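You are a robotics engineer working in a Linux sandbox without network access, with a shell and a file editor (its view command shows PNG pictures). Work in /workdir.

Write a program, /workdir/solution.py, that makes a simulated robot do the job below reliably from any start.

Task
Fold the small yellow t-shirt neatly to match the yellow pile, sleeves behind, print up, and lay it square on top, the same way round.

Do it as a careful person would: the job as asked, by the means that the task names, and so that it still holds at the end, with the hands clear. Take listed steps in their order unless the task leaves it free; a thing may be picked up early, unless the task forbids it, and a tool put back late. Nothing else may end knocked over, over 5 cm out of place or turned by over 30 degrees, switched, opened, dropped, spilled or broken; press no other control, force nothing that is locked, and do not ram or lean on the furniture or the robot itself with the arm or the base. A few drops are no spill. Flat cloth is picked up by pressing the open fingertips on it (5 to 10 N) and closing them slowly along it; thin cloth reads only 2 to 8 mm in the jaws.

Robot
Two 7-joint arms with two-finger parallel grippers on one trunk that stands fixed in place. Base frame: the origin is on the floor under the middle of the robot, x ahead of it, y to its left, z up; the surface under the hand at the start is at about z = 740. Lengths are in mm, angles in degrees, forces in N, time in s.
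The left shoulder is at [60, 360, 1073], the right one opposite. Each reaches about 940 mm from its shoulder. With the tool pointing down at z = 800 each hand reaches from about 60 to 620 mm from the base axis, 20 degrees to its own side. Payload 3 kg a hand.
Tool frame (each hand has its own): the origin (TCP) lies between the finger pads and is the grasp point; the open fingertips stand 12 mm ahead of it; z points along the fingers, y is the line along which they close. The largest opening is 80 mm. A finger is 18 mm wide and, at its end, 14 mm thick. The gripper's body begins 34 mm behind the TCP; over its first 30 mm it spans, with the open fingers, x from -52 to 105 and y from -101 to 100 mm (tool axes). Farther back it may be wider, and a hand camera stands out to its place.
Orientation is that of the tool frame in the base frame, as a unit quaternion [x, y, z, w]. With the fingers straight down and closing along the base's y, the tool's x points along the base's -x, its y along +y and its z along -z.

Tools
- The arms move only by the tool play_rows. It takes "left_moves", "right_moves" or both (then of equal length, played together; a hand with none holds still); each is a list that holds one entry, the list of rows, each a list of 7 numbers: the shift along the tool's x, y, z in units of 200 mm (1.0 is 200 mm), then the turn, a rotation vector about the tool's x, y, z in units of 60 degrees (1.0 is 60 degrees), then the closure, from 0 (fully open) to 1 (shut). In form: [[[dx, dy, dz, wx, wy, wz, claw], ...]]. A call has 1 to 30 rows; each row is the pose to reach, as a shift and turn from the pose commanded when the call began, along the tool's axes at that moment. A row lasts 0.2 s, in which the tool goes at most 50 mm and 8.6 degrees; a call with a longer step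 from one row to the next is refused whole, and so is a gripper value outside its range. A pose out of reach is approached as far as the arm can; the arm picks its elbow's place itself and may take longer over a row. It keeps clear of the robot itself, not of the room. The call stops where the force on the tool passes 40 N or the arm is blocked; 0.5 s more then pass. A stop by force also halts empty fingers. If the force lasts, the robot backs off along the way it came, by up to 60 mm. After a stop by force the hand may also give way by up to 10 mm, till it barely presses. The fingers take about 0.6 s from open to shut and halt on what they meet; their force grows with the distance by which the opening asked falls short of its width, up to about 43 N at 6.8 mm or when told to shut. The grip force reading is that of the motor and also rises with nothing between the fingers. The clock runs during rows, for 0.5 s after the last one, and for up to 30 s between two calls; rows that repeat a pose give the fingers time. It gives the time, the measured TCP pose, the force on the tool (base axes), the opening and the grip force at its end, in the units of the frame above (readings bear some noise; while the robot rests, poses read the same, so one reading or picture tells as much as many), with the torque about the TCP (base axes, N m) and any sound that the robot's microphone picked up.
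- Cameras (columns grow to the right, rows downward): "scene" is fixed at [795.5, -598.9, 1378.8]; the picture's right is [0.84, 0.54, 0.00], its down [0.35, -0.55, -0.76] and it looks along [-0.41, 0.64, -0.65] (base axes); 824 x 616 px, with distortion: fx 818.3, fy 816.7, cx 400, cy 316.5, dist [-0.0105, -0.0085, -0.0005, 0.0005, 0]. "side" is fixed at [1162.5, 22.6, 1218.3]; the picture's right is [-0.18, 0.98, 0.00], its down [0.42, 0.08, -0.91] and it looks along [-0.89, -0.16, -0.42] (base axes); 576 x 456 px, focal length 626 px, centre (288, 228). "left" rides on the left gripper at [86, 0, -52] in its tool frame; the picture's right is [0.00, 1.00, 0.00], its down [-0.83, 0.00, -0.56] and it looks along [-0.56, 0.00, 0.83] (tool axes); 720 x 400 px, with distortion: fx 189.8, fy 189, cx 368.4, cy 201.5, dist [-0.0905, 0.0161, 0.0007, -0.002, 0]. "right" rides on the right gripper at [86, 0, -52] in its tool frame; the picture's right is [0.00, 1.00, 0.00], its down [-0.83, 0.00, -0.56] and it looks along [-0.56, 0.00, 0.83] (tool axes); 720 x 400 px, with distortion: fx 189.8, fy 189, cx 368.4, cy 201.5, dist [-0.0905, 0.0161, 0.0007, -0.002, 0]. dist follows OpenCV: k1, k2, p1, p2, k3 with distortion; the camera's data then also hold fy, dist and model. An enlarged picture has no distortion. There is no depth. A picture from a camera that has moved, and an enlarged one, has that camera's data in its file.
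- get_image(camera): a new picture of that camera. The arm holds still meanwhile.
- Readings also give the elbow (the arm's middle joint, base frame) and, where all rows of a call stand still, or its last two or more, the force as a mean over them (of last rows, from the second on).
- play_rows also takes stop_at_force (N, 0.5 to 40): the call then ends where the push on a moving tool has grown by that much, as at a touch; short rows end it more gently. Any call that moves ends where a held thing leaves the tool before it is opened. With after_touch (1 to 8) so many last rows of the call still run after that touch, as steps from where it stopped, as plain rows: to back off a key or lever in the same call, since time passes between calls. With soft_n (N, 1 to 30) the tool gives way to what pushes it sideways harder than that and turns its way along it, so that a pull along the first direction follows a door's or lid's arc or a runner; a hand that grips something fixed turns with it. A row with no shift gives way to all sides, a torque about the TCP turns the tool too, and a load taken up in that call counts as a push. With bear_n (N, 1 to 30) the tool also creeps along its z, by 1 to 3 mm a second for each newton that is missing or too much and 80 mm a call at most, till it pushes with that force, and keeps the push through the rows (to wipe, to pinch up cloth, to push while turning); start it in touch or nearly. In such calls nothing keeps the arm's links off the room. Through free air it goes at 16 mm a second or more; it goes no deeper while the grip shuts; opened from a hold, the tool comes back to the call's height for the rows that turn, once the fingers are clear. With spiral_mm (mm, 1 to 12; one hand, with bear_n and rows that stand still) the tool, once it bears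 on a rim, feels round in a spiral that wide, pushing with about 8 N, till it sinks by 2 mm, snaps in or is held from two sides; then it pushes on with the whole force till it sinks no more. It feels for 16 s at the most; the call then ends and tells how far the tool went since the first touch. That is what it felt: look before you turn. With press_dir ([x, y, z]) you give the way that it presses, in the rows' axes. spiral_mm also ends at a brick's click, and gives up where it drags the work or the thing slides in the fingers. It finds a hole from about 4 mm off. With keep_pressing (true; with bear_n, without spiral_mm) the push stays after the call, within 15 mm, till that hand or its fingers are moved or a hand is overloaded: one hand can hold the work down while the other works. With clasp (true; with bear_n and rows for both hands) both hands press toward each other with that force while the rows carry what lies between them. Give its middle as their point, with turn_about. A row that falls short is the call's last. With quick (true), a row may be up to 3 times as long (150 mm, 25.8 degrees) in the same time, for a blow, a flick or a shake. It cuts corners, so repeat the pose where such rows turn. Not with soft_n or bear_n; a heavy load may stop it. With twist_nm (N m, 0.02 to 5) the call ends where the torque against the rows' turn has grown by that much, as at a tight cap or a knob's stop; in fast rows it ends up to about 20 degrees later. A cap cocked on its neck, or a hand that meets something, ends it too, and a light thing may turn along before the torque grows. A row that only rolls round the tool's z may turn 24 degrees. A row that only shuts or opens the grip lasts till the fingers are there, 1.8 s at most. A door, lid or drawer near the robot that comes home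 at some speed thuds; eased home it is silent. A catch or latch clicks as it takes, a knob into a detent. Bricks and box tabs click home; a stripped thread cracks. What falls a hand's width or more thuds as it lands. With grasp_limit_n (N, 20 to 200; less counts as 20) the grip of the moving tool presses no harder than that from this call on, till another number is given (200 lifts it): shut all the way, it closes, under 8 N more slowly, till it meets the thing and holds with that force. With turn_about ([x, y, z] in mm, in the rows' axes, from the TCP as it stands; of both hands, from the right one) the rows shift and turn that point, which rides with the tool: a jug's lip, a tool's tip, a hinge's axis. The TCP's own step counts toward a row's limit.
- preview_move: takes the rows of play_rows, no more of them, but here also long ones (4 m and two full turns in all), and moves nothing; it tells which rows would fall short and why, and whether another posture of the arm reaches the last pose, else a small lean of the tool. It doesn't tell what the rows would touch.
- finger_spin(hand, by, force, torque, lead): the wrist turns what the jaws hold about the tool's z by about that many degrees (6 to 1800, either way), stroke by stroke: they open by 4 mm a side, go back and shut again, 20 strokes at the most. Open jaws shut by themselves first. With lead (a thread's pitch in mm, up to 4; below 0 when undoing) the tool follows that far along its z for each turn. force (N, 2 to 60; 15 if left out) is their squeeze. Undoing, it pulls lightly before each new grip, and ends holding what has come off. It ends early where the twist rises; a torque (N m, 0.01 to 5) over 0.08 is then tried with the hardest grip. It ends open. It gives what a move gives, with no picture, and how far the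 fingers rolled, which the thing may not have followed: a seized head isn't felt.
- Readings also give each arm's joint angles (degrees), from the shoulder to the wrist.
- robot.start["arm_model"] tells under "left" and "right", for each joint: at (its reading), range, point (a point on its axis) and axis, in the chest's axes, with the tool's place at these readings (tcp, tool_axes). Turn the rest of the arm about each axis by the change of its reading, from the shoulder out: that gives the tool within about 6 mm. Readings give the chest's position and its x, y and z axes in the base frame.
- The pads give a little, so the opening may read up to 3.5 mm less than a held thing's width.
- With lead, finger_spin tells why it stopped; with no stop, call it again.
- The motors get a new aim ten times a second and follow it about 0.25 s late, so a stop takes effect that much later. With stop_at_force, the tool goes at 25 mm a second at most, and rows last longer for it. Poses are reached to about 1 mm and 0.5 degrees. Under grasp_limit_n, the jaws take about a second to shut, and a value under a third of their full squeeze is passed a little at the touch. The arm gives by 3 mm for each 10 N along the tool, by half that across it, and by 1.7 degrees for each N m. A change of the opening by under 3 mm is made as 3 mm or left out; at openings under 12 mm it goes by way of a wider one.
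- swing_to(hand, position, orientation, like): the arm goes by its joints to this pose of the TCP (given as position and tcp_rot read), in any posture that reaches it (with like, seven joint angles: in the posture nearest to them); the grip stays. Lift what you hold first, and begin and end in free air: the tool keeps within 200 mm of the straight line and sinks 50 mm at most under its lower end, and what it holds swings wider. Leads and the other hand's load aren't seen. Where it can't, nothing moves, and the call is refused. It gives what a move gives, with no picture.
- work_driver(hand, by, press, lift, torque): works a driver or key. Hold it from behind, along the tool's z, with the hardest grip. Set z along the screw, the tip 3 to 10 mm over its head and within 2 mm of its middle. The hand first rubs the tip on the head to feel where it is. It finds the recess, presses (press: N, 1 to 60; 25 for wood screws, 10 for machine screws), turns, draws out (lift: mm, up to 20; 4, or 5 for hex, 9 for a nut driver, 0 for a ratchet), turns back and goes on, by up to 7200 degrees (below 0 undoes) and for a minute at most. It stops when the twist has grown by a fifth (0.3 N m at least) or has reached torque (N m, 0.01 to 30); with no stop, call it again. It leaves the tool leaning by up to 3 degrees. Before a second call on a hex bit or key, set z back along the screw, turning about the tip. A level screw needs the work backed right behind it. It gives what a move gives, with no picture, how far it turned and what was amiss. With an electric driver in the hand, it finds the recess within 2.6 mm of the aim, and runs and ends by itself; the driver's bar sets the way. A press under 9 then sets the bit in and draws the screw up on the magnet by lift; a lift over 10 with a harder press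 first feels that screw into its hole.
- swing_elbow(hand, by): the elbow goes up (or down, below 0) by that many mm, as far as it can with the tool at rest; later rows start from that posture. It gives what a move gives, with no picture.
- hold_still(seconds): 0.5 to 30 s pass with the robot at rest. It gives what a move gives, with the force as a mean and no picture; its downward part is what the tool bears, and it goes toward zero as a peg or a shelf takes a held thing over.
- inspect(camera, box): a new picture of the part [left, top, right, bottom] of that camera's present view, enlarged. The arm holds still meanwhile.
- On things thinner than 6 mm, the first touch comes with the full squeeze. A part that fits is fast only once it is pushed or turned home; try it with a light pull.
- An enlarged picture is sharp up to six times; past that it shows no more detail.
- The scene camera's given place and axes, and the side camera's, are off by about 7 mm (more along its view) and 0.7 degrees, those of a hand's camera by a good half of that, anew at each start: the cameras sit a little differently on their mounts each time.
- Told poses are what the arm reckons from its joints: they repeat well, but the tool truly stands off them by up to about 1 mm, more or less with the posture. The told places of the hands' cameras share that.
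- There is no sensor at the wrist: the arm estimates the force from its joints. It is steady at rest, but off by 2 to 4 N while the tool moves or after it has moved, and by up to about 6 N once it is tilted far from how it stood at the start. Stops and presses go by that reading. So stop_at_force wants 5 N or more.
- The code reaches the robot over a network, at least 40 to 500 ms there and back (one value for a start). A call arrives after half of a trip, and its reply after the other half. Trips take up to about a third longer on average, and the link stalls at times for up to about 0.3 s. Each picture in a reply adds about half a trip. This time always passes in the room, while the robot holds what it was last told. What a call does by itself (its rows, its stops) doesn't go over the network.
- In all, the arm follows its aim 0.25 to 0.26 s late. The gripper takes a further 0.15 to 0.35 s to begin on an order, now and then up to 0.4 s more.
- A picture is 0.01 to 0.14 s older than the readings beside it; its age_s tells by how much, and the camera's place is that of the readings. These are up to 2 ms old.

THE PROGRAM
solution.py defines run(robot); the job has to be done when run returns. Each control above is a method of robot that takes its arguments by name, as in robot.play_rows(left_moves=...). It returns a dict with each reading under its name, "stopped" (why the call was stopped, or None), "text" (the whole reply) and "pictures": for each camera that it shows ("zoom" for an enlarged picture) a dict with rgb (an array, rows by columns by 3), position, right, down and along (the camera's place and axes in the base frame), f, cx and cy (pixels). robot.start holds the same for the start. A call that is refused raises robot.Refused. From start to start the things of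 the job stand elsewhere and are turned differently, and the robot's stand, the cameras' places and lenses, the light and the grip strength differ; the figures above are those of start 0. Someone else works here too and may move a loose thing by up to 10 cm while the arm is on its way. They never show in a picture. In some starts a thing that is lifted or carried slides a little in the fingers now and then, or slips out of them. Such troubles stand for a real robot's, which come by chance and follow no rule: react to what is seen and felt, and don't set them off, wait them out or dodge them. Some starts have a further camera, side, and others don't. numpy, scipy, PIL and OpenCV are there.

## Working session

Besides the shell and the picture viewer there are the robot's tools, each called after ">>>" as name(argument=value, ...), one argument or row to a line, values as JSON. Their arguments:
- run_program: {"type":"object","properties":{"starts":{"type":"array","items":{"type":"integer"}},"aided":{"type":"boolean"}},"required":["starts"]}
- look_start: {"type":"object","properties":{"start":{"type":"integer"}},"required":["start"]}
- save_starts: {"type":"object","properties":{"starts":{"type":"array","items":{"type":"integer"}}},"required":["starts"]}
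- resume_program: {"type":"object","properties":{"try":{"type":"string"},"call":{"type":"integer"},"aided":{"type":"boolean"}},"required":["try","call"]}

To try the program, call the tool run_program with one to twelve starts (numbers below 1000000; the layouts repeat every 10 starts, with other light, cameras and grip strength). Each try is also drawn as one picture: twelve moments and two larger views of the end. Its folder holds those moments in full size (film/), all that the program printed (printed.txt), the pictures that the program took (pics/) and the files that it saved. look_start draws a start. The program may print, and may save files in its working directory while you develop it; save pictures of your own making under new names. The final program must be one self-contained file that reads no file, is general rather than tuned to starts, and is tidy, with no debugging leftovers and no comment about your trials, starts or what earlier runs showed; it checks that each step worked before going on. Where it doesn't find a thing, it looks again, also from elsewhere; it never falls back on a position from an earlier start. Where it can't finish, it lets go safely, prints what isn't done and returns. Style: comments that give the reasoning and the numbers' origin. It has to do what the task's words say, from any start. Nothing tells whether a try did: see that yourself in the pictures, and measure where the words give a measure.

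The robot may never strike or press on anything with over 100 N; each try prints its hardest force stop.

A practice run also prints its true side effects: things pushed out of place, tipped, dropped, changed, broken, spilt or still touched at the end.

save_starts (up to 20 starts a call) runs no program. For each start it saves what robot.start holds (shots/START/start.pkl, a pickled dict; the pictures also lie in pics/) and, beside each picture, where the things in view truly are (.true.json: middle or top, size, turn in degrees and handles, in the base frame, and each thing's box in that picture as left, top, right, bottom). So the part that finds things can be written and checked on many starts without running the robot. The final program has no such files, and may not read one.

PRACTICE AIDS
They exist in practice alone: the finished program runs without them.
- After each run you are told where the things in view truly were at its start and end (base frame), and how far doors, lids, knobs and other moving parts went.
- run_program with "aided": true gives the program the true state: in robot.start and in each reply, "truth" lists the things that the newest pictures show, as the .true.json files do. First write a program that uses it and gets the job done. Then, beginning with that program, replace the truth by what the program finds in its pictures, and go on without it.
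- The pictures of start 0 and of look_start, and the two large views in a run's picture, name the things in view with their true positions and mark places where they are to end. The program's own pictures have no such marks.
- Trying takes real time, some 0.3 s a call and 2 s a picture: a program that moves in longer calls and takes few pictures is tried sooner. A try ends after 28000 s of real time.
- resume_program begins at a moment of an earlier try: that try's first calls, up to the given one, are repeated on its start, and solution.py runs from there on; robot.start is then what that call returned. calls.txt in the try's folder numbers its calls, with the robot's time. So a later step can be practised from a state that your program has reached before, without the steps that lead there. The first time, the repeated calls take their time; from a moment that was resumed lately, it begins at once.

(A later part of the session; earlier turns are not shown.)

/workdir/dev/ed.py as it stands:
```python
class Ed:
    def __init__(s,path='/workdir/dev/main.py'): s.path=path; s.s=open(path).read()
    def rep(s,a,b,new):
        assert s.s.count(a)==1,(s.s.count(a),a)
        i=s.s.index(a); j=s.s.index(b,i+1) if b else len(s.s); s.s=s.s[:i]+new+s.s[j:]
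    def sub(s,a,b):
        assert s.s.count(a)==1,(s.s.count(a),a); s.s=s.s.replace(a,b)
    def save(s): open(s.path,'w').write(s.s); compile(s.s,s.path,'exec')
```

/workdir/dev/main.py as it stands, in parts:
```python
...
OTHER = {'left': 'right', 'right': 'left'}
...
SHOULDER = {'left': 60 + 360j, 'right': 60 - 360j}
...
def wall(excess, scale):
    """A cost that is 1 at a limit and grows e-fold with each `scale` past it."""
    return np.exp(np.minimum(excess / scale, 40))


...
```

View /workdir/w/m.png

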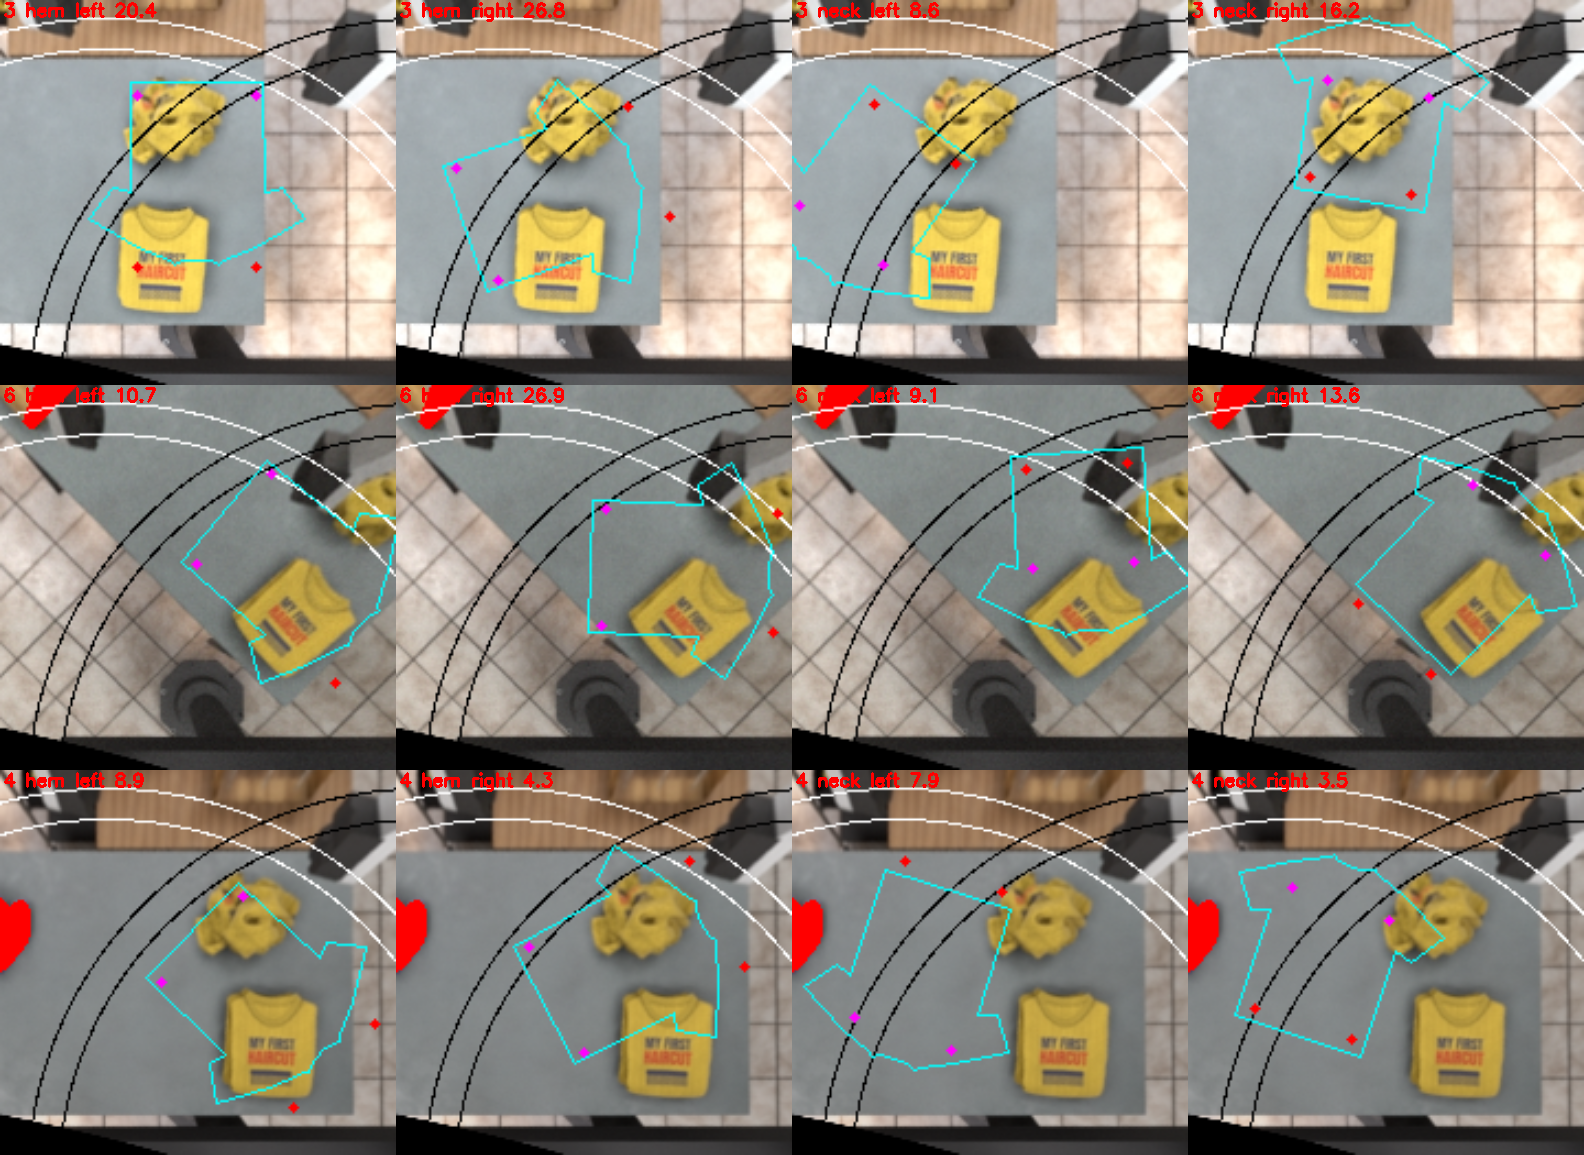

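```bash
cd /workdir; cat > /tmp/e.py <<'EOF'
from ed import Ed
e=Ed()
e.sub("wall(310 - np.abs(place - SHOULDER[OTHER[hand]]), 12)","wall(310 - np.abs(place - SHOULDER[OTHER[hand]]), 6)")
e.save()
EOF
PYTHONPATH=/workdir/dev python3 /tmp/e.py; cat dev/mock.py dev/mockall.sh; time python3 dev/costs.py 3 6 4 1
```

```text
"""Kinematic dry run: real survey pictures, drawn shirts."""
import sys, os, time; sys.path.insert(0,'/workdir/dev')
S=int(sys.argv[1]); FACE=int(sys.argv[2]); CASE=int(sys.argv[3])
os.makedirs(f'/workdir/w/mock{S}',exist_ok=True); os.chdir(f'/workdir/w/mock{S}'); os.system('rm -f *.jpg')
import numpy as np, cv2, pickle, vis
import main as M
from main import cis, deg, unit
from scipy.spatial.transform import Rotation as Rot
D=f'/workdir/runs/014_start{110+S%10}/pics/'; import glob; SV=sorted(f for f in glob.glob(D+'00[1-9]_*t.png'))[:4]; K=[0]
class Robot:
    class Refused(Exception): pass
    def __init__(s):
        s.start=pickle.load(open(f'/workdir/shots/{S%10}/start.pkl','rb')); s.r={k:v for k,v in s.start.items() if k!='pictures'}; s.start=dict(s.r)
        s.polys=[]; s.real=True; s.tr=[]
    def play_rows(s,quick=False,**kw):
        r=dict(s.r); P={}
        for k,(rows,) in kw.items():
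            h=k[:-6]; R=Rot.from_quat(r[h+'_tcp_rot']); p=np.array(r[h+'_position']); rows=np.array(rows); assert len(rows)<=30
            a=np.vstack([np.zeros(7),rows]); assert np.linalg.norm(np.diff(a[:,:3],axis=0),axis=1).max()*200<=50.01*(3 if quick else 1),(h,np.linalg.norm(np.diff(a[:,:3],axis=0),axis=1)*200)
            W=Rot.from_rotvec(a[:,3:6]*60,degrees=True); assert np.degrees((W[:-1].inv()*W[1:]).magnitude()).max()<8.6
            P[h]=(p+R.apply(rows[:,:3]*200),(R*W[1:]).as_matrix()[:,:,2])
            r[h+'_position']=list(P[h][0][-1]); r[h+'_tcp_rot']=list((R*W[-1]).as_quat()); r[h+'_width']=max(5,80*(1-rows[-1,6])); r[h+'_wrist_force']=[0,0,7]
        for h in M.HANDS:
            if h not in P: P[h]=(np.tile(r[h+'_position'],(len(rows),1)),np.tile(Rot.from_quat(r[h+'_tcp_rot']).as_matrix()[:,2],(len(rows),1)))
        Z={}
        for h,(p,z) in P.items():
            lean=unit(z[:,0]+1j*z[:,1])*np.degrees(np.arccos(np.clip(-z[:,2],-1,1))); o=M.overstretch(h,p[:,0]+1j*p[:,1],p[:,2]-740,lean)
            if o.max()>10: M.log('   !!REACH',h,o.max(),p[o.argmax()])
            f=p-207*z; Z[h]=f[:,0]+1j*f[:,1]
        for h in M.HANDS: w=P[h][0][-1]-207*P[h][1][-1]; e=(complex(*w[:2])+M.SHOULDER[h])/2; r[h+'_elbow']=[e.real,e.imag,1380]
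        r['t']+=.2*len(rows)+.7; s.r=r; return r
    def swing_elbow(s,hand,by): return s.r
    def swing_to(s,hand,position,orientation,like):
        r=dict(s.r); r[hand+'_position']=position; r[hand+'_tcp_rot']=orientation; r['t']+=3.5; s.r=r; return r
    def get_image(s,camera): K[0]+=1; return dict(pictures={camera:vis.load(SV[(K[0]-1)%4])})
    def inspect(s,camera,box):
        if s.real: return dict(pictures=dict(zoom=vis.load(D+s.real_name)))
        R=Rot.from_quat(s.r[camera+'_tcp_rot']).as_matrix(); A=R@M.CAMERA_AXES.T
        p=dict(position=np.array(s.r[camera+'_position'])+R@M.CAMERA_AT,right=A[:,0],down=A[:,1],along=A[:,2],f=300,cx=500,cy=400)
        im=np.full((800,1000,3),(125,138,142),np.uint8)
        for k_,(P,col) in enumerate(s.polys+PILE): cv2.fillPoly(im,[vis.project(p,np.column_stack([P.real,P.imag,np.full(len(P),744 if k_<len(s.polys) else 772)])).round().astype(np.int32)],col)
        p['rgb']=im; return dict(pictures=dict(zoom=p))
rb=Robot(); Y=(200,175,50); RED=(220,90,50); BANDP=M.mirrored([108+50j,136+50j]); DRAW=[]
def wrap(cls,name,pre=None,post=None):
    f=getattr(cls,name)
    def g(self,*a,**k):
        if pre: pre(self,*a,**k)
        t=time.time(); r=f(self,*a,**k)
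        if post: post(self,r,*a,**k)
        if time.time()-t>.4 and cls is M.Room: M.log('   cpu',name,time.time()-t)
        return r
    setattr(cls,name,g)
def real(name):
    def f(self,*a,**k): rb.real=True; rb.real_name=name
    return f
PILE=[]
def fake(self,*a,**k):
    rb.real=False
    if self.room: PILE[:]=[(self.room.pile(M.FOLDED),Y)]
import glob; ZN,ZH=[os.path.basename(f) for f in sorted(glob.glob(D+'*zoom.png'))[:2]]; wrap(M.Job,'find_pile',real(ZN),fake); wrap(M.Job,'take_heap',real(ZH),fake)
n=[0]
def trail(self,r,hand,start):
    end,way=r; n[0]+=1; L=240 if n[0]<2 else 435; rb.polys=[(end-way*np.array([0,L/2+70j,L,L/2-70j]),Y)]; DRAW.append((rb.polys[0][0],(255,255,255)))
wrap(M.Room,'plan_trail',None,trail)
st={}
def follow(self,plan,*more): st['plan']=plan
wrap(M.Job,'follow',follow)
def diag(self,r,length):
    st.pop('face',0); F=st['plan'].frame; a,b=M.SLEEVE_TIP,np.conj(M.HEM_CORNER); z=(M.along_outline(M.FLAT,5)-(a+b)/2)/unit(b-a)*.95
    # the collar half is at negative imag; CASE mirrors along the line
    case=CASE*(-1)**st.setdefault('k',0); st['k']+=1
    f=lambda q:F(200+case*q.real+1j*q.imag)
    if CASE==0:
        z=(M.along_outline(M.FLAT,5)-90)*-1j; rb.polys=[(F(200+z[z.imag<0]),Y)]; DRAW.append((rb.polys[0][0],(0,0,255))); return
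    rb.polys=[(f(z[z.imag<0]),Y),(f(np.conj(z[z.imag>0])),Y)]+[(f((BANDP-(a+b)/2)/unit(b-a)*.95),RED)]*FACE; DRAW.append((rb.polys[0][0],(0,0,255)))
wrap(M.Job,'lay_by_ends',None,diag)
def flat(self,r,*a):
    if not r: return
    P=st['plan']; end=self.laid_by; g=M.GRIPS[end].real; h=lambda z:P.frame(200+1j*(z-g if end=='hem' else g-z))
    st["face"]=st.get("face",FACE)!=(P.frame.sign<0); S=M.FLAT if end=='hem' else np.maximum(M.FLAT.real,45)+1j*M.FLAT.imag
    rb.polys=[(h(S),Y)]+[(h(BANDP),RED)]*st['face']; DRAW.append((rb.polys[0][0],(0,255,0) if end=='hem' else (255,0,0)))
wrap(M.Job,'flatten',None,flat)
def page(self,F,*a):
    if not F: return
    rb.polys=[(F(M.mirrored([-10+86j,402+78j])),Y),(F(BANDP),RED)]; DRAW.append((rb.polys[0][0],(0,255,255)))
wrap(M.Job,'drape',None,page); wrap(M.Room,'plan_lay')
M.Job.check_stack=lambda self:0
if __name__!='__main__': raise SystemExit
J=[]; wrap(M.Job,'let_go',lambda self: J.append(self))
t=time.time(); M.run(rb); print(S,'cpu %.1f robot %.0f'%(time.time()-t,rb.r['t']))
m=J[0].room.map
for P,c in DRAW: m.poly(P,c)
cv2.imwrite('/workdir/w/plan_%d_%d_%d.png'%(S,FACE,CASE),cv2.resize(m.draw[100:275,60:260,::-1],None,fx=2,fy=2)); cv2.imwrite('plan.png',cv2.resize(m.draw[80:290,30:300,::-1],None,fx=2,fy=2))
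for s in "$@"; do for fc in "0 1" "1 -1" "1 0"; do
python3 dev/mock.py $s $fc 2>&1 | tail -2 | tr '\n' ' ' | sed 's/The shirt lies folded on the pile./OK/' | cut -c1-150; echo -n " [$fc] "; grep -E "^(lay|waist|MISHAP|REDO)|REACH|room -" w/mock$s/log.txt | awk '/^lay/{printf "%s %s %s %s v%s s%s; ", $2,$3,substr($4,1,1),$7,$10,$12; next} {printf "%s; ", $0}' | cut -c1-330; done; done
3 left 1 7.4 [0.1, 0.1, 0.4, 0.1, 0.1, 9.0, 1.1] cloth 3.6 waist 2.4
3 left -1 11.4 [0.1, 0.1, 0.2, 0.1, 0.1, 1.3, 3.8] cloth 8.6 waist 1.4
3 right 1 12.1 [0.2, 0.0, 0.0, 0.0, 0.0, 6.5, 4.4] cloth 6.4 waist 2.3
3 right -1 47.3 [4.8, 2.6, 6.7, 0.4, 0.4, 1.5, 9.5] cloth 17.8 waist 10.7
6 left 1 13.5 [0.7, 0.2, 1.7, 0.1, 0.1, 3.1, 2.8] cloth 5.2 waist 3.4
6 left -1 8.5 [0.2, 0.2, 1.4, 0.3, 0.2, 1.6, 2.3] cloth 2.8 waist 2.0
6 right 1 4.0 [0.1, 0.0, 0.0, 0.0, 0.0, 1.6, 0.6] cloth 0.9 waist 2.3
6 right -1 14.4 [0.0, 0.0, 3.3, 0.0, 0.0, 0.6, 5.2] cloth 1.4 waist 4.7
4 left 1 10.4 [0.9, 0.2, 0.2, 0.1, 0.1, 18.4, 1.2] cloth 5.6 waist 2.3
4 left -1 8.3 [0.0, 0.0, 0.0, 0.0, 0.0, 0.5, 1.5] cloth 3.5 waist 3.8
4 right 1 2.6 [0.1, 0.0, 0.3, 0.0, 0.0, 0.1, 0.3] cloth 0.0 waist 1.7
4 right -1 4.2 [0.0, 0.0, 0.5, 0.0, 0.0, 0.1, 0.4] cloth 0.1 waist 2.9
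1 left 1 6.4 [0.8, 0.2, 0.1, 0.1, 0.1, 0.5, 0.7] cloth 2.0 waist 3.3
1 left -1 4.8 [0.1, 0.2, 1.1, 0.2, 0.1, 0.3, 1.0] cloth 1.0 waist 1.7
1 right 1 1.8 [0.1, 0.0, 0.2, 0.0, 0.0, 0.1, 0.3] cloth 0.1 waist 1.1
1 right -1 2.7 [0.0, 0.0, 0.3, 0.0, 0.0, 0.1, 0.5] cloth 0.1 waist 1.6
real	0m7.703s
user	0m7.494s
sys	0m0.372s
```

View /workdir/w/m.png

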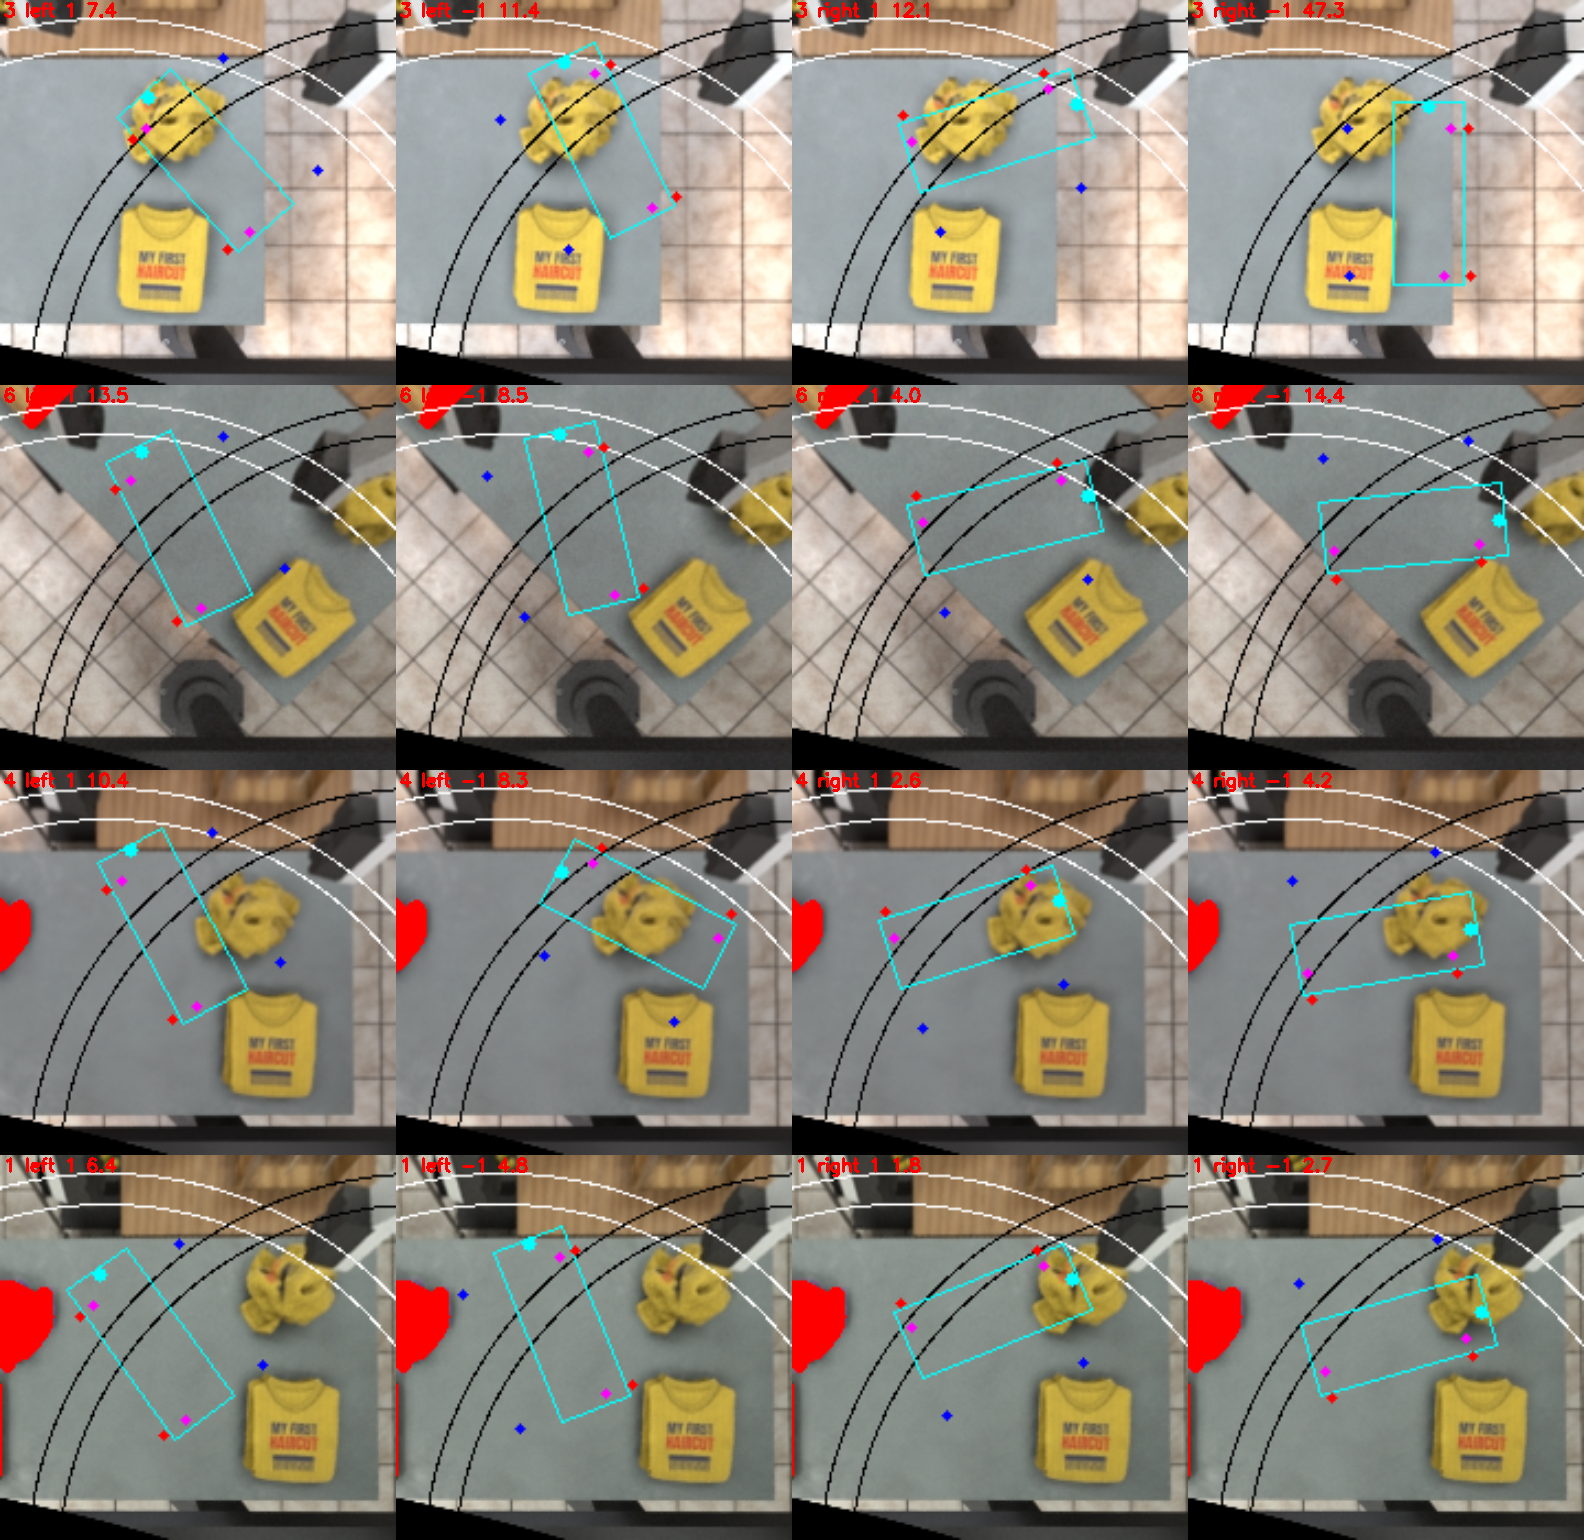

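```bash
cd /workdir; wc -l dev/main.py; cat dev/mockall.sh; sed -n 1,420p dev/main.py
```

```text
1493 dev/main.py
for s in "$@"; do for fc in "0 1" "1 -1" "1 0"; do
python3 dev/mock.py $s $fc 2>&1 | tail -2 | tr '\n' ' ' | sed 's/The shirt lies folded on the pile./OK/' | cut -c1-150; echo -n " [$fc] "; grep -E "^(lay|waist|MISHAP|REDO)|REACH|room -" w/mock$s/log.txt | awk '/^lay/{printf "%s %s %s %s v%s s%s; ", $2,$3,substr($4,1,1),$7,$10,$12; next} {printf "%s; ", $0}' | cut -c1-330; done; done
"""Fold the yellow t-shirt like those on the yellow pile and lay it on top of them.

1. Open it out.  What hangs lowest from any grip is a corner, so a few regrasps end with
   two opposite corners in the hands.  Laid down by these, the shirt shows its shoulders or
   its hem.  Hung by the shoulders and then by the hem, it comes to lie flat, print up.
2. Fold the sides.  Pinched at both ends of one lengthwise fold and draped to and fro, it
   becomes a strip with the print up and both sleeves behind.
3. Fold it in half.  Picked up across its middle and trailed onto the pile, the hem half
   ends under the collar half.
Each step ends with a look, and what is seen decides the next one.

Places on the table are complex numbers x + iy, directions are complex numbers of length 1,
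and heights count from the table top.  Lengths are in mm, angles in degrees.
"""
from collections import namedtuple
from contextlib import suppress
from functools import lru_cache
from itertools import product

import cv2
import numpy as np
from scipy import ndimage
from scipy.optimize import least_squares
from scipy.spatial.transform import Rotation
import os, re, time  #D
np.set_printoptions(precision=1, suppress=True, linewidth=220)  #D
_LOG = open('log.txt', 'w'); _N = [0]  #D
START = int((re.findall(r'start(\d+)', os.getcwd()) or [0])[-1])  #D
def log(*a): print(*[np.round(v, 2) if isinstance(v, (float, complex)) else v for v in a], file=_LOG, flush=True)  #D
def save(name, rgb): _N[0] += 1; cv2.imwrite('v%02d_%s.jpg' % (_N[0], name), np.ascontiguousarray(rgb[..., ::-1]))  #D

# The robot, from its description.
HANDS = ('left', 'right')
OTHER = {'left': 'right', 'right': 'left'}
SIDE = {'left': 1, 'right': -1}
SHOULDER = {'left': 60 + 360j, 'right': 60 - 360j}
TABLE = 740.0
SHOULDER_HEIGHT = 1073.0 - TABLE
CAMERA_AT = np.array([86.0, 0.0, -52.0])
CAMERA_AXES = np.array([[0, 1, 0], [-0.826, 0, -0.563], [-0.563, 0, 0.826]])
# Distance from shoulder to wrist within which the elbow keeps off the ends of its range.
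STRETCH = (225, 707)
# Turn of the hand against the arm's direction that the last joint allows, less 15 degrees.
YAW_RANGE = {'left': (-194, 104), 'right': (-104, 194)}

# The shirt's measures as u + iv: u runs from the back of the neck to the hem, v across.
COLLAR, SHOULDER_SEAM = -13 + 51j, 28 + 135j
SLEEVE_TIP, CUFF_END, ARMPIT, HEM_CORNER = 90 + 245j, 163 + 192j, 150 + 152j, 402 + 150j
BAND = 122                     # u of the middle of the print's red line
# Where the lengthwise folds lie, at the u where they are held.  The strip spreads by about 30
# on its way to the pile, most at the hem, so it is made that much narrower than the pile.
CREASES = np.array([50 + 79j, 382 + 73j])
# Where the cloth leaves fingers that hold an end: 20 in from its rim, and what the pinch takes up.
GRIPS = {'neck': 57 + 116j, 'hem': HEM_CORNER - 30 - 16j}
WAIST = 211                    # u of the cross fold: the pile's length, less the collar's points
# A folded shirt of the pile, about its middle: its red line, its size and its thickness.
PILE_BAND, PILE_LENGTH, PILE_WIDTH, LAYER = 27, 222, 183, 21

APART = 16                     # lean by which two hands make room for each other's wrists
FEASIBLE = 7                   # a plan that costs more breaks a limit of the arms or the table
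TIME_LIMIT = 1500              # s; no new attempt is begun after this
TIME_LIMIT = 400  #D


class Mishap(Exception):
    """A step didn't work out; the shirt is opened out anew."""


class Lost(Mishap):
    """No part of the shirt shows beside the pile."""


# ---------------------------------------------------------------------------- geometry

def cis(angle):
    return np.exp(1j * np.radians(angle))


def deg(z):
    return np.angle(z, deg=True)


def unit(z):
    return z / (np.abs(z) + 1e-9)


def dot(a, b):
    return (a * np.conj(b)).real


def wall(excess, scale):
    """A cost that is 1 at a limit and grows e-fold with each `scale` past it."""
    return np.exp(np.minimum(excess / scale, 40))


def mirrored(half):
    """The closed outline of which these points are one half."""
    half = np.array(half, complex)
    return np.concatenate([half, np.conj(half[::-1])])


def pair(place):
    return np.array([place, np.conj(place)])


def convex_hull(places):
    return cv2.convexHull(np.float32(np.column_stack([places.real, places.imag])))[:, 0] @ [1, 1j]


def along_outline(corners, step):
    return np.concatenate([np.linspace(a, b, int(abs(b - a) / step) + 1, endpoint=False)
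                           for a, b in zip(corners, np.roll(corners, -1))])


def crease_at(u):
    return np.interp(u, CREASES.real, CREASES.imag)


def clipped(points, least=-np.inf, most=np.inf):
    return np.real(points) + 1j * np.clip(np.imag(points), least, most)


FLAT = mirrored([-2 + 15j, -5 + 36j, COLLAR, -5 + 59j, SHOULDER_SEAM, SLEEVE_TIP, CUFF_END, ARMPIT, HEM_CORNER])
FOLDED = mirrored([-95 + 15j, -108 + 49j, -99 + 58j, -87 + 88j, 97 + 87j, 107 + 76j])


class Frame:
    """Axes on the table: an origin and the direction of u; v is to its left, or with sign -1 its right."""

    def __init__(self, origin, axis, sign=1):
        self.origin, self.axis, self.sign = origin, axis, sign

    def __call__(self, local):
        return self.origin + self.axis * (local if self.sign > 0 else np.conj(local))

    def way(self, local):
        return self(local) - self.origin

    def local(self, place):
        local = (place - self.origin) / self.axis
        return local if self.sign > 0 else np.conj(local)


# ---------------------------------------------------------------------------- the arms

def tool_axes(yaw, lean):
    """Fingers down and turned by yaw, then pointing toward `lean` by its length in degrees.

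    They close along i * cis(yaw), and the camera is on the side -cis(yaw).
    """
    tilt = Rotation.from_rotvec([lean.imag, -lean.real, 0], degrees=True)
    return (tilt * Rotation.from_euler('z', yaw, degrees=True)).as_matrix() @ np.diag([-1.0, 1, -1])


def posture(hand, place, height, lean):
    """The distance from shoulder to wrist, and the wrist's bend, with the elbow up.

    The wrist is 207 behind the TCP and 88 off its axis; upper arm and forearm measure 327 and 393.
    """
    tilt = np.radians(np.abs(lean))
    level, up = np.sin(tilt) * unit(lean), -np.cos(tilt)
    away, rise = SHOULDER[hand] - place + 207 * level, SHOULDER_HEIGHT - height + 207 * up
    axial = dot(away, level) + rise * up
    line = -axial + 1j * (np.sqrt(np.abs(away) ** 2 + rise ** 2 - axial ** 2) - 88)
    length = np.abs(line)
    at_wrist = np.degrees(np.arccos(np.clip((393 ** 2 - 327 ** 2 + length ** 2) / (2 * 393 * length), -1, 1)))
    return length, deg(line) - at_wrist - 12


def overstretch(hand, place, height, lean):
    """By how many mm a pose is beyond the elbow's range, or the wrist's, which ends at -33 degrees."""
    length, bend = posture(hand, place, height, lean)
    return np.max([length - STRETCH[1], STRETCH[0] - length, 3 * (-24 - bend)], axis=0)


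def spin(hand, place, lean):
    """The sideways lean of a low hand whose wrist is about straight, which makes the forearm spin."""
    return np.abs((lean / unit(place - SHOULDER[hand])).imag) / (1 + wall(posture(hand, place, 13, lean)[1] - 5, 4))


def allowed_yaw(hand, place, yaw):
    return np.clip(yaw, *(deg(place - SHOULDER[hand]) + np.array(YAW_RANGE[hand])))


# A way point of two hands that hold the cloth between them; speed is in mm a row.
Stop = namedtuple('Stop', 'places heights lean gap speed', defaults=(0, 0, 25))


def to(place=np.nan, height=np.nan, yaw=np.nan, lean=np.nan, gap=np.nan):
    """A way point of one hand; what is left out stays as it is."""
    return np.array([place, height, yaw, lean, gap], complex)


def balls(hand, place, height, lean, yaw=None):
    """An arm with its elbow up, as balls (place, height, radius) that include a margin.

    The forearm bulges to its left at the wrist, and its other end sways.  With a yaw, the
    gripper's body is added.
    """
    tilt = np.radians(np.abs(lean))
    back, up = -np.sin(tilt) * unit(lean), np.cos(tilt)
    out = unit(place + 207 * back - SHOULDER[hand])
    wrist, level = place + 207 * back - 88 * out, height + 207 * up + 88 * dot(back, out)
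    forearm, rise = 0.75 * (SHOULDER[hand] - wrist), 630 - level
    parts = [(place + 110 * back, height + 110 * up, 66), (place + 237 * back, height + 237 * up, 50),
             (wrist, level, 84), (wrist + 36j * out, level, 84),
             (wrist + 36j * out + 0.3 * forearm, level + 0.3 * rise, 70), (wrist + 0.6 * forearm, level + 0.6 * rise, 80)]
    if yaw is not None:
        parts += [(place + 60 * back + cis(yaw) * side, height + 60 * up, 45) for side in (70j, -70j, -80)]
    return parts


def clearance(left, right):
    """Room between the two arms; each is given by the arguments of `balls`."""
    return np.min([np.hypot(np.abs(a - b), height_a - height_b) - radius_a - radius_b
                   for a, height_a, radius_a in balls('left', *left)
                   for b, height_b, radius_b in balls('right', *right)], axis=0)


def parked(hand):
    """Out of the other arm's way and above all that stands on the table."""
    return to(SHOULDER[hand] + 450 * cis(55 * SIDE[hand]), 330, 55 * SIDE[hand], 0)


def within_reach(hand, place):
    return SHOULDER[hand] + unit(place - SHOULDER[hand]) * np.clip(abs(place - SHOULDER[hand]), 380, 820)


def viewing(hand, target, height):
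    """The pose that has the camera over the target, or as near to that as the arm gets."""
    distance, outward = abs(target - SHOULDER[hand]), unit(target - SHOULDER[hand])
    radius = np.clip(distance, 300, 560)
    # The fingers hide the far rim of the picture, so its middle aims 17 degrees past the
    # target; the camera itself looks 34 degrees ahead of the fingers.
    lean = (np.degrees(np.arctan2(distance - radius, height)) - 17) * outward
    x, y, z = tool_axes(deg(outward), lean) @ CAMERA_AT
    return to(SHOULDER[hand] + radius * outward - complex(x, y), height - z, deg(outward), lean, 80)


class Arms:
    """Plays way points as rows and keeps track of the commanded poses and of what is held."""

    def __init__(self, robot):
        self.robot, self.reading = robot, robot.start
        if 't' not in self.reading: self.reading = robot.hold_still(seconds=.5)  #D
        self.pose, self.axes, self.holding = {}, {}, set()
        for hand in HANDS:
            self.pose[hand] = to(yaw=0, gap=self.reading[hand + '_width'])
            self.pose[hand][2] = deg(complex(*self.reading[hand + '_position'][:2]) - SHOULDER[hand]) + SIDE[hand] * self.reading[hand + '_joint angles'][6]  #D
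            self.take_reading(hand)

    def place(self, hand):
        return self.pose[hand][0]

    def height(self, hand):
        return self.pose[hand][1].real

    def yaw(self, hand):
        return self.pose[hand][2].real

    def has_cloth(self, hand):
        """Shut on nothing the jaws read 0, on one layer 2 mm."""
        return self.reading[hand + '_width'] > 1

    def take_stock(self):
        """After a call that broke off, go by what the jaws read."""
        self.holding = {hand for hand in HANDS if 1 < self.reading[hand + '_width'] < 25}
        for hand in HANDS:
            self.pose[hand][4] = 0 if hand in self.holding else max(40, self.reading[hand + '_width'])

    def take_reading(self, hand):
        x, y, z = self.reading[hand + '_position']
        axes = Rotation.from_quat(self.reading[hand + '_tcp_rot']).as_matrix()
        lean = unit(complex(*axes[:2, 2])) * np.degrees(np.arccos(min(1, -axes[2, 2])))
        upright = tool_axes(0, lean).T @ axes
        yaw = self.yaw(hand) + deg(complex(upright[0, 0], -upright[1, 0]) / cis(self.yaw(hand)))
        self.pose[hand] = to(complex(x, y), z - TABLE, yaw, lean, self.pose[hand][4])
        self.axes[hand] = axes

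    @staticmethod
    def reachable_axes(hand, pose):
        """The pose's axes, leaning out or in by as much as it takes to reach its place."""
        place, height, yaw, lean = pose[0], pose[1].real, pose[2].real, pose[3]
        far = posture(hand, place, height, lean)[0] > np.mean(STRETCH)
        leans = lean + (1 if far else -1) * unit(place - SHOULDER[hand]) * np.arange(90)
        # Near the table the hand's body, 105 from its axis, limits the lean.
        leans = leans[np.abs(leans) <= max(abs(lean), min(60, 28 + height / 4))]
        lean = leans[np.argmin(np.maximum(overstretch(hand, place, height, leans), 0))]
        return tool_axes(allowed_yaw(hand, place, yaw), lean)

    def steps(self, ways, speeds):
        """Cut the ways into steps that a row allows (50 mm and 8.6 degrees), both hands abreast."""
        pose, axes, steps = dict(self.pose), dict(self.axes), []
        for k in range(max(map(len, ways.values()))):
            start = dict(pose)
            goal = {hand: np.where(np.isnan(way[k]), pose[hand], way[k]) if k < len(way) else pose[hand]
                    for hand, way in ways.items()}
            change = np.abs([goal[hand] - pose[hand] for hand in ways])
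            if change.max() < 1.2:
                continue
            count = np.ceil(max(np.hypot(change[:, 0], change[:, 1]).max() / speeds[min(k, len(speeds) - 1)],
                                np.hypot(change[:, 2], change[:, 3]).max() / 8, 1))
            for progress in np.arange(1, count + 1) / count:
                aim = {hand: self.between(hand, start[hand], goal[hand], progress) for hand in ways}
                turn = {hand: Rotation.from_matrix(axes[hand].T @ self.reachable_axes(hand, aim[hand]))
                        for hand in ways}
                parts = int(max(max(np.degrees(turn[hand].magnitude()) / 8.4,
                                    np.linalg.norm((aim[hand] - pose[hand])[:2]) / 49.8) for hand in ways)) + 1
                for share in np.arange(1, parts + 1) / parts:
                    steps.append({hand: (pose[hand] + share * (aim[hand] - pose[hand]),
                                         axes[hand] @ Rotation.from_rotvec(share * turn[hand].as_rotvec()).as_matrix())
                                  for hand in ways})
                for hand in ways:
                    pose[hand], axes[hand] = steps[-1][hand]
        return steps

    def between(self, hand, start, goal, progress):
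        """A pose on the straight line; a hand that moves alone bends it round its shoulder."""
        pose = start + progress * (goal - start)
        if len(self.holding) < 2:
            away = np.array([start[0], goal[0], pose[0]]) - SHOULDER[hand]
            pose[0] = SHOULDER[hand] + unit(away[2]) * max(abs(away[2]), min(430, *np.abs(away[:2])))
        return pose

    def would_meet(self, steps):
        """Whether these steps leave the arms no room, and less than they have now."""
        poses = [self.pose]
        for step in steps:
            poses.append({hand: step[hand][0] if hand in step else poses[-1][hand] for hand in HANDS})
        poses = [np.array([pose[hand] for pose in poses]).T for hand in HANDS]
        room = clearance(*[(pose[0], pose[1].real, pose[3], pose[2].real) for pose in poses])
        if room.min() < 25: log('   room', room.min(), room.argmin(), len(room))  #D
        return room.min() < min(0, room[0] - 5)

    def row(self, hand, pose, axes):
        change = pose - self.pose[hand]
        shift = self.axes[hand].T @ [change[0].real, change[0].imag, change[1].real]
        turn = Rotation.from_matrix(self.axes[hand].T @ axes).as_rotvec(degrees=True)
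        return [float(v) for v in (*shift / 200, *turn / 60, np.clip(1 - pose[4].real / 80, 0, 1))]

    def play(self, steps, **options):
        try:
            self.reading = self.robot.play_rows(
                **{hand + '_moves': [[self.row(hand, *step[hand]) for step in steps]] for hand in steps[0]}, **options)
        except self.robot.Refused as refusal:
            raise Mishap(str(refusal)) from None

    def feel_down(self, hand, height):
        """Sink toward a height until the fingers meet something."""
        self.play(self.steps({hand: [to(height=height)]}, (6,)), stop_at_force=6)
        self.take_reading(hand)
        log('  felt', self.height(hand), self.reading['stopped'], self.reading[hand + '_wrist_force'])  #D

    def move(self, speeds=(48,), **ways):
        """Lead each hand through its way points; speeds are in mm a row, one for each leg.

        Hands that would meet on the way go one after the other, if possible in the order given.
        """
        steps = self.steps(ways, speeds)
        if steps and self.would_meet(steps):
            if len(ways) == 2 and len(self.holding) < 2:
                for order in (list(ways), list(ways)[::-1]):
                    if not self.would_meet([step for hand in order for step in self.steps({hand: ways[hand]}, speeds)]):
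                        for hand in order:
                            self.move(speeds, **{hand: ways[hand]})
                        return
            raise Mishap('the arms would meet')
        for first in range(0, len(steps), 30):
            for hand in ways:
                self.raise_elbow(hand)
            chunk = steps[first:first + 30]
            self.play(chunk)
            for hand in ways:
                self.pose[hand], self.axes[hand] = chunk[-1][hand]
            log('  t=%.1f (%d rows)' % (self.reading['t'], len(chunk)), *[f"{h[0].upper()} {np.round(self.reading[h + '_position'])} y{self.yaw(h):.0f} w{self.reading[h + '_width']} F{np.round(self.reading[h + '_wrist_force']).astype(int).tolist()} j3 {self.reading[h + '_joint angles'][2]:.0f} e{((complex(*self.reading[h + '_elbow'][:2]) - SHOULDER[h]) / unit(self.place(h) - SHOULDER[h])).imag:.0f}" for h in ways])  #D
            self.settle(ways)

    def settle(self, hands):
        """Check that these hands are where they were sent, and still hold what they held."""
        trouble = self.reading['stopped']
        if self.reading['t'] > TIME_LIMIT + 40: raise SystemExit  #D
        for hand in hands:
            x, y, z = self.reading[hand + '_position']
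            miss = np.hypot(abs(complex(x, y) - self.place(hand)), z - TABLE - self.height(hand))
            if miss > 4: log('   MISS', hand, miss, self.pose[hand])  #D
            if miss > 4 or self.reading['stopped']:
                self.take_reading(hand)
            if miss > 25:
                trouble = trouble or f'the {hand} arm fell short'
            if self.pose[hand][4].real > 10:
                self.holding.discard(hand)
        if trouble: log('   TEXT', [l for l in self.reading['text'].split('\n') if not l.startswith(('left_', 'right_', 'chest', 't:'))])  #D
        for hand in [hand for hand in self.holding if not self.has_cloth(hand)]:
            self.holding.discard(hand)
            trouble = f'the cloth slipped out of the {hand} hand'
        if trouble:
            raise Mishap(trouble)

    def raise_elbow(self, hand):
        """Row by row an elbow wanders sideways, until the arm is in its own way."""
        elbow = complex(*self.reading[hand + '_elbow'][:2]) - SHOULDER[hand]
        wrist = self.place(hand) - 207 * complex(*self.axes[hand][:2, 2]) - SHOULDER[hand]
        if abs(dot(elbow, 1j * unit(wrist))) > 120 and self.height(hand) > 25:
            self.reading = self.robot.swing_elbow(hand=hand, by=200)
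            log('  t=%.1f ELBOW' % self.reading['t'], hand, dot(elbow, 1j * unit(wrist)), dot(complex(*self.reading[hand + '_elbow'][:2]) - SHOULDER[hand], 1j * unit(wrist)), self.reading[hand + '_position'], self.reading['stopped'])  #D

    def approach(self, goals, fresh=False):
        """Ways for empty hands, up and over to poses well above the table, in the order given.

        An arm whose third joint has wound up (or that has far to turn, or is wanted `fresh`) is
        swung there at once, into a plain posture.
        """
        ways = {}
        for hand, goal in goals.items():
            if fresh or abs(self.reading[hand + '_joint angles'][2]) > 42 or abs(goal[2] - self.yaw(hand)) > 125:
                self.move(**ways, **{hand: [self.rise(hand)]})
                ways = {arrived: [to(), to()] for arrived in ways}
                self.swing(hand, np.where(np.isnan(goal), self.pose[hand], goal))
            ways[hand] = [self.rise(hand), goal]
        return ways
```

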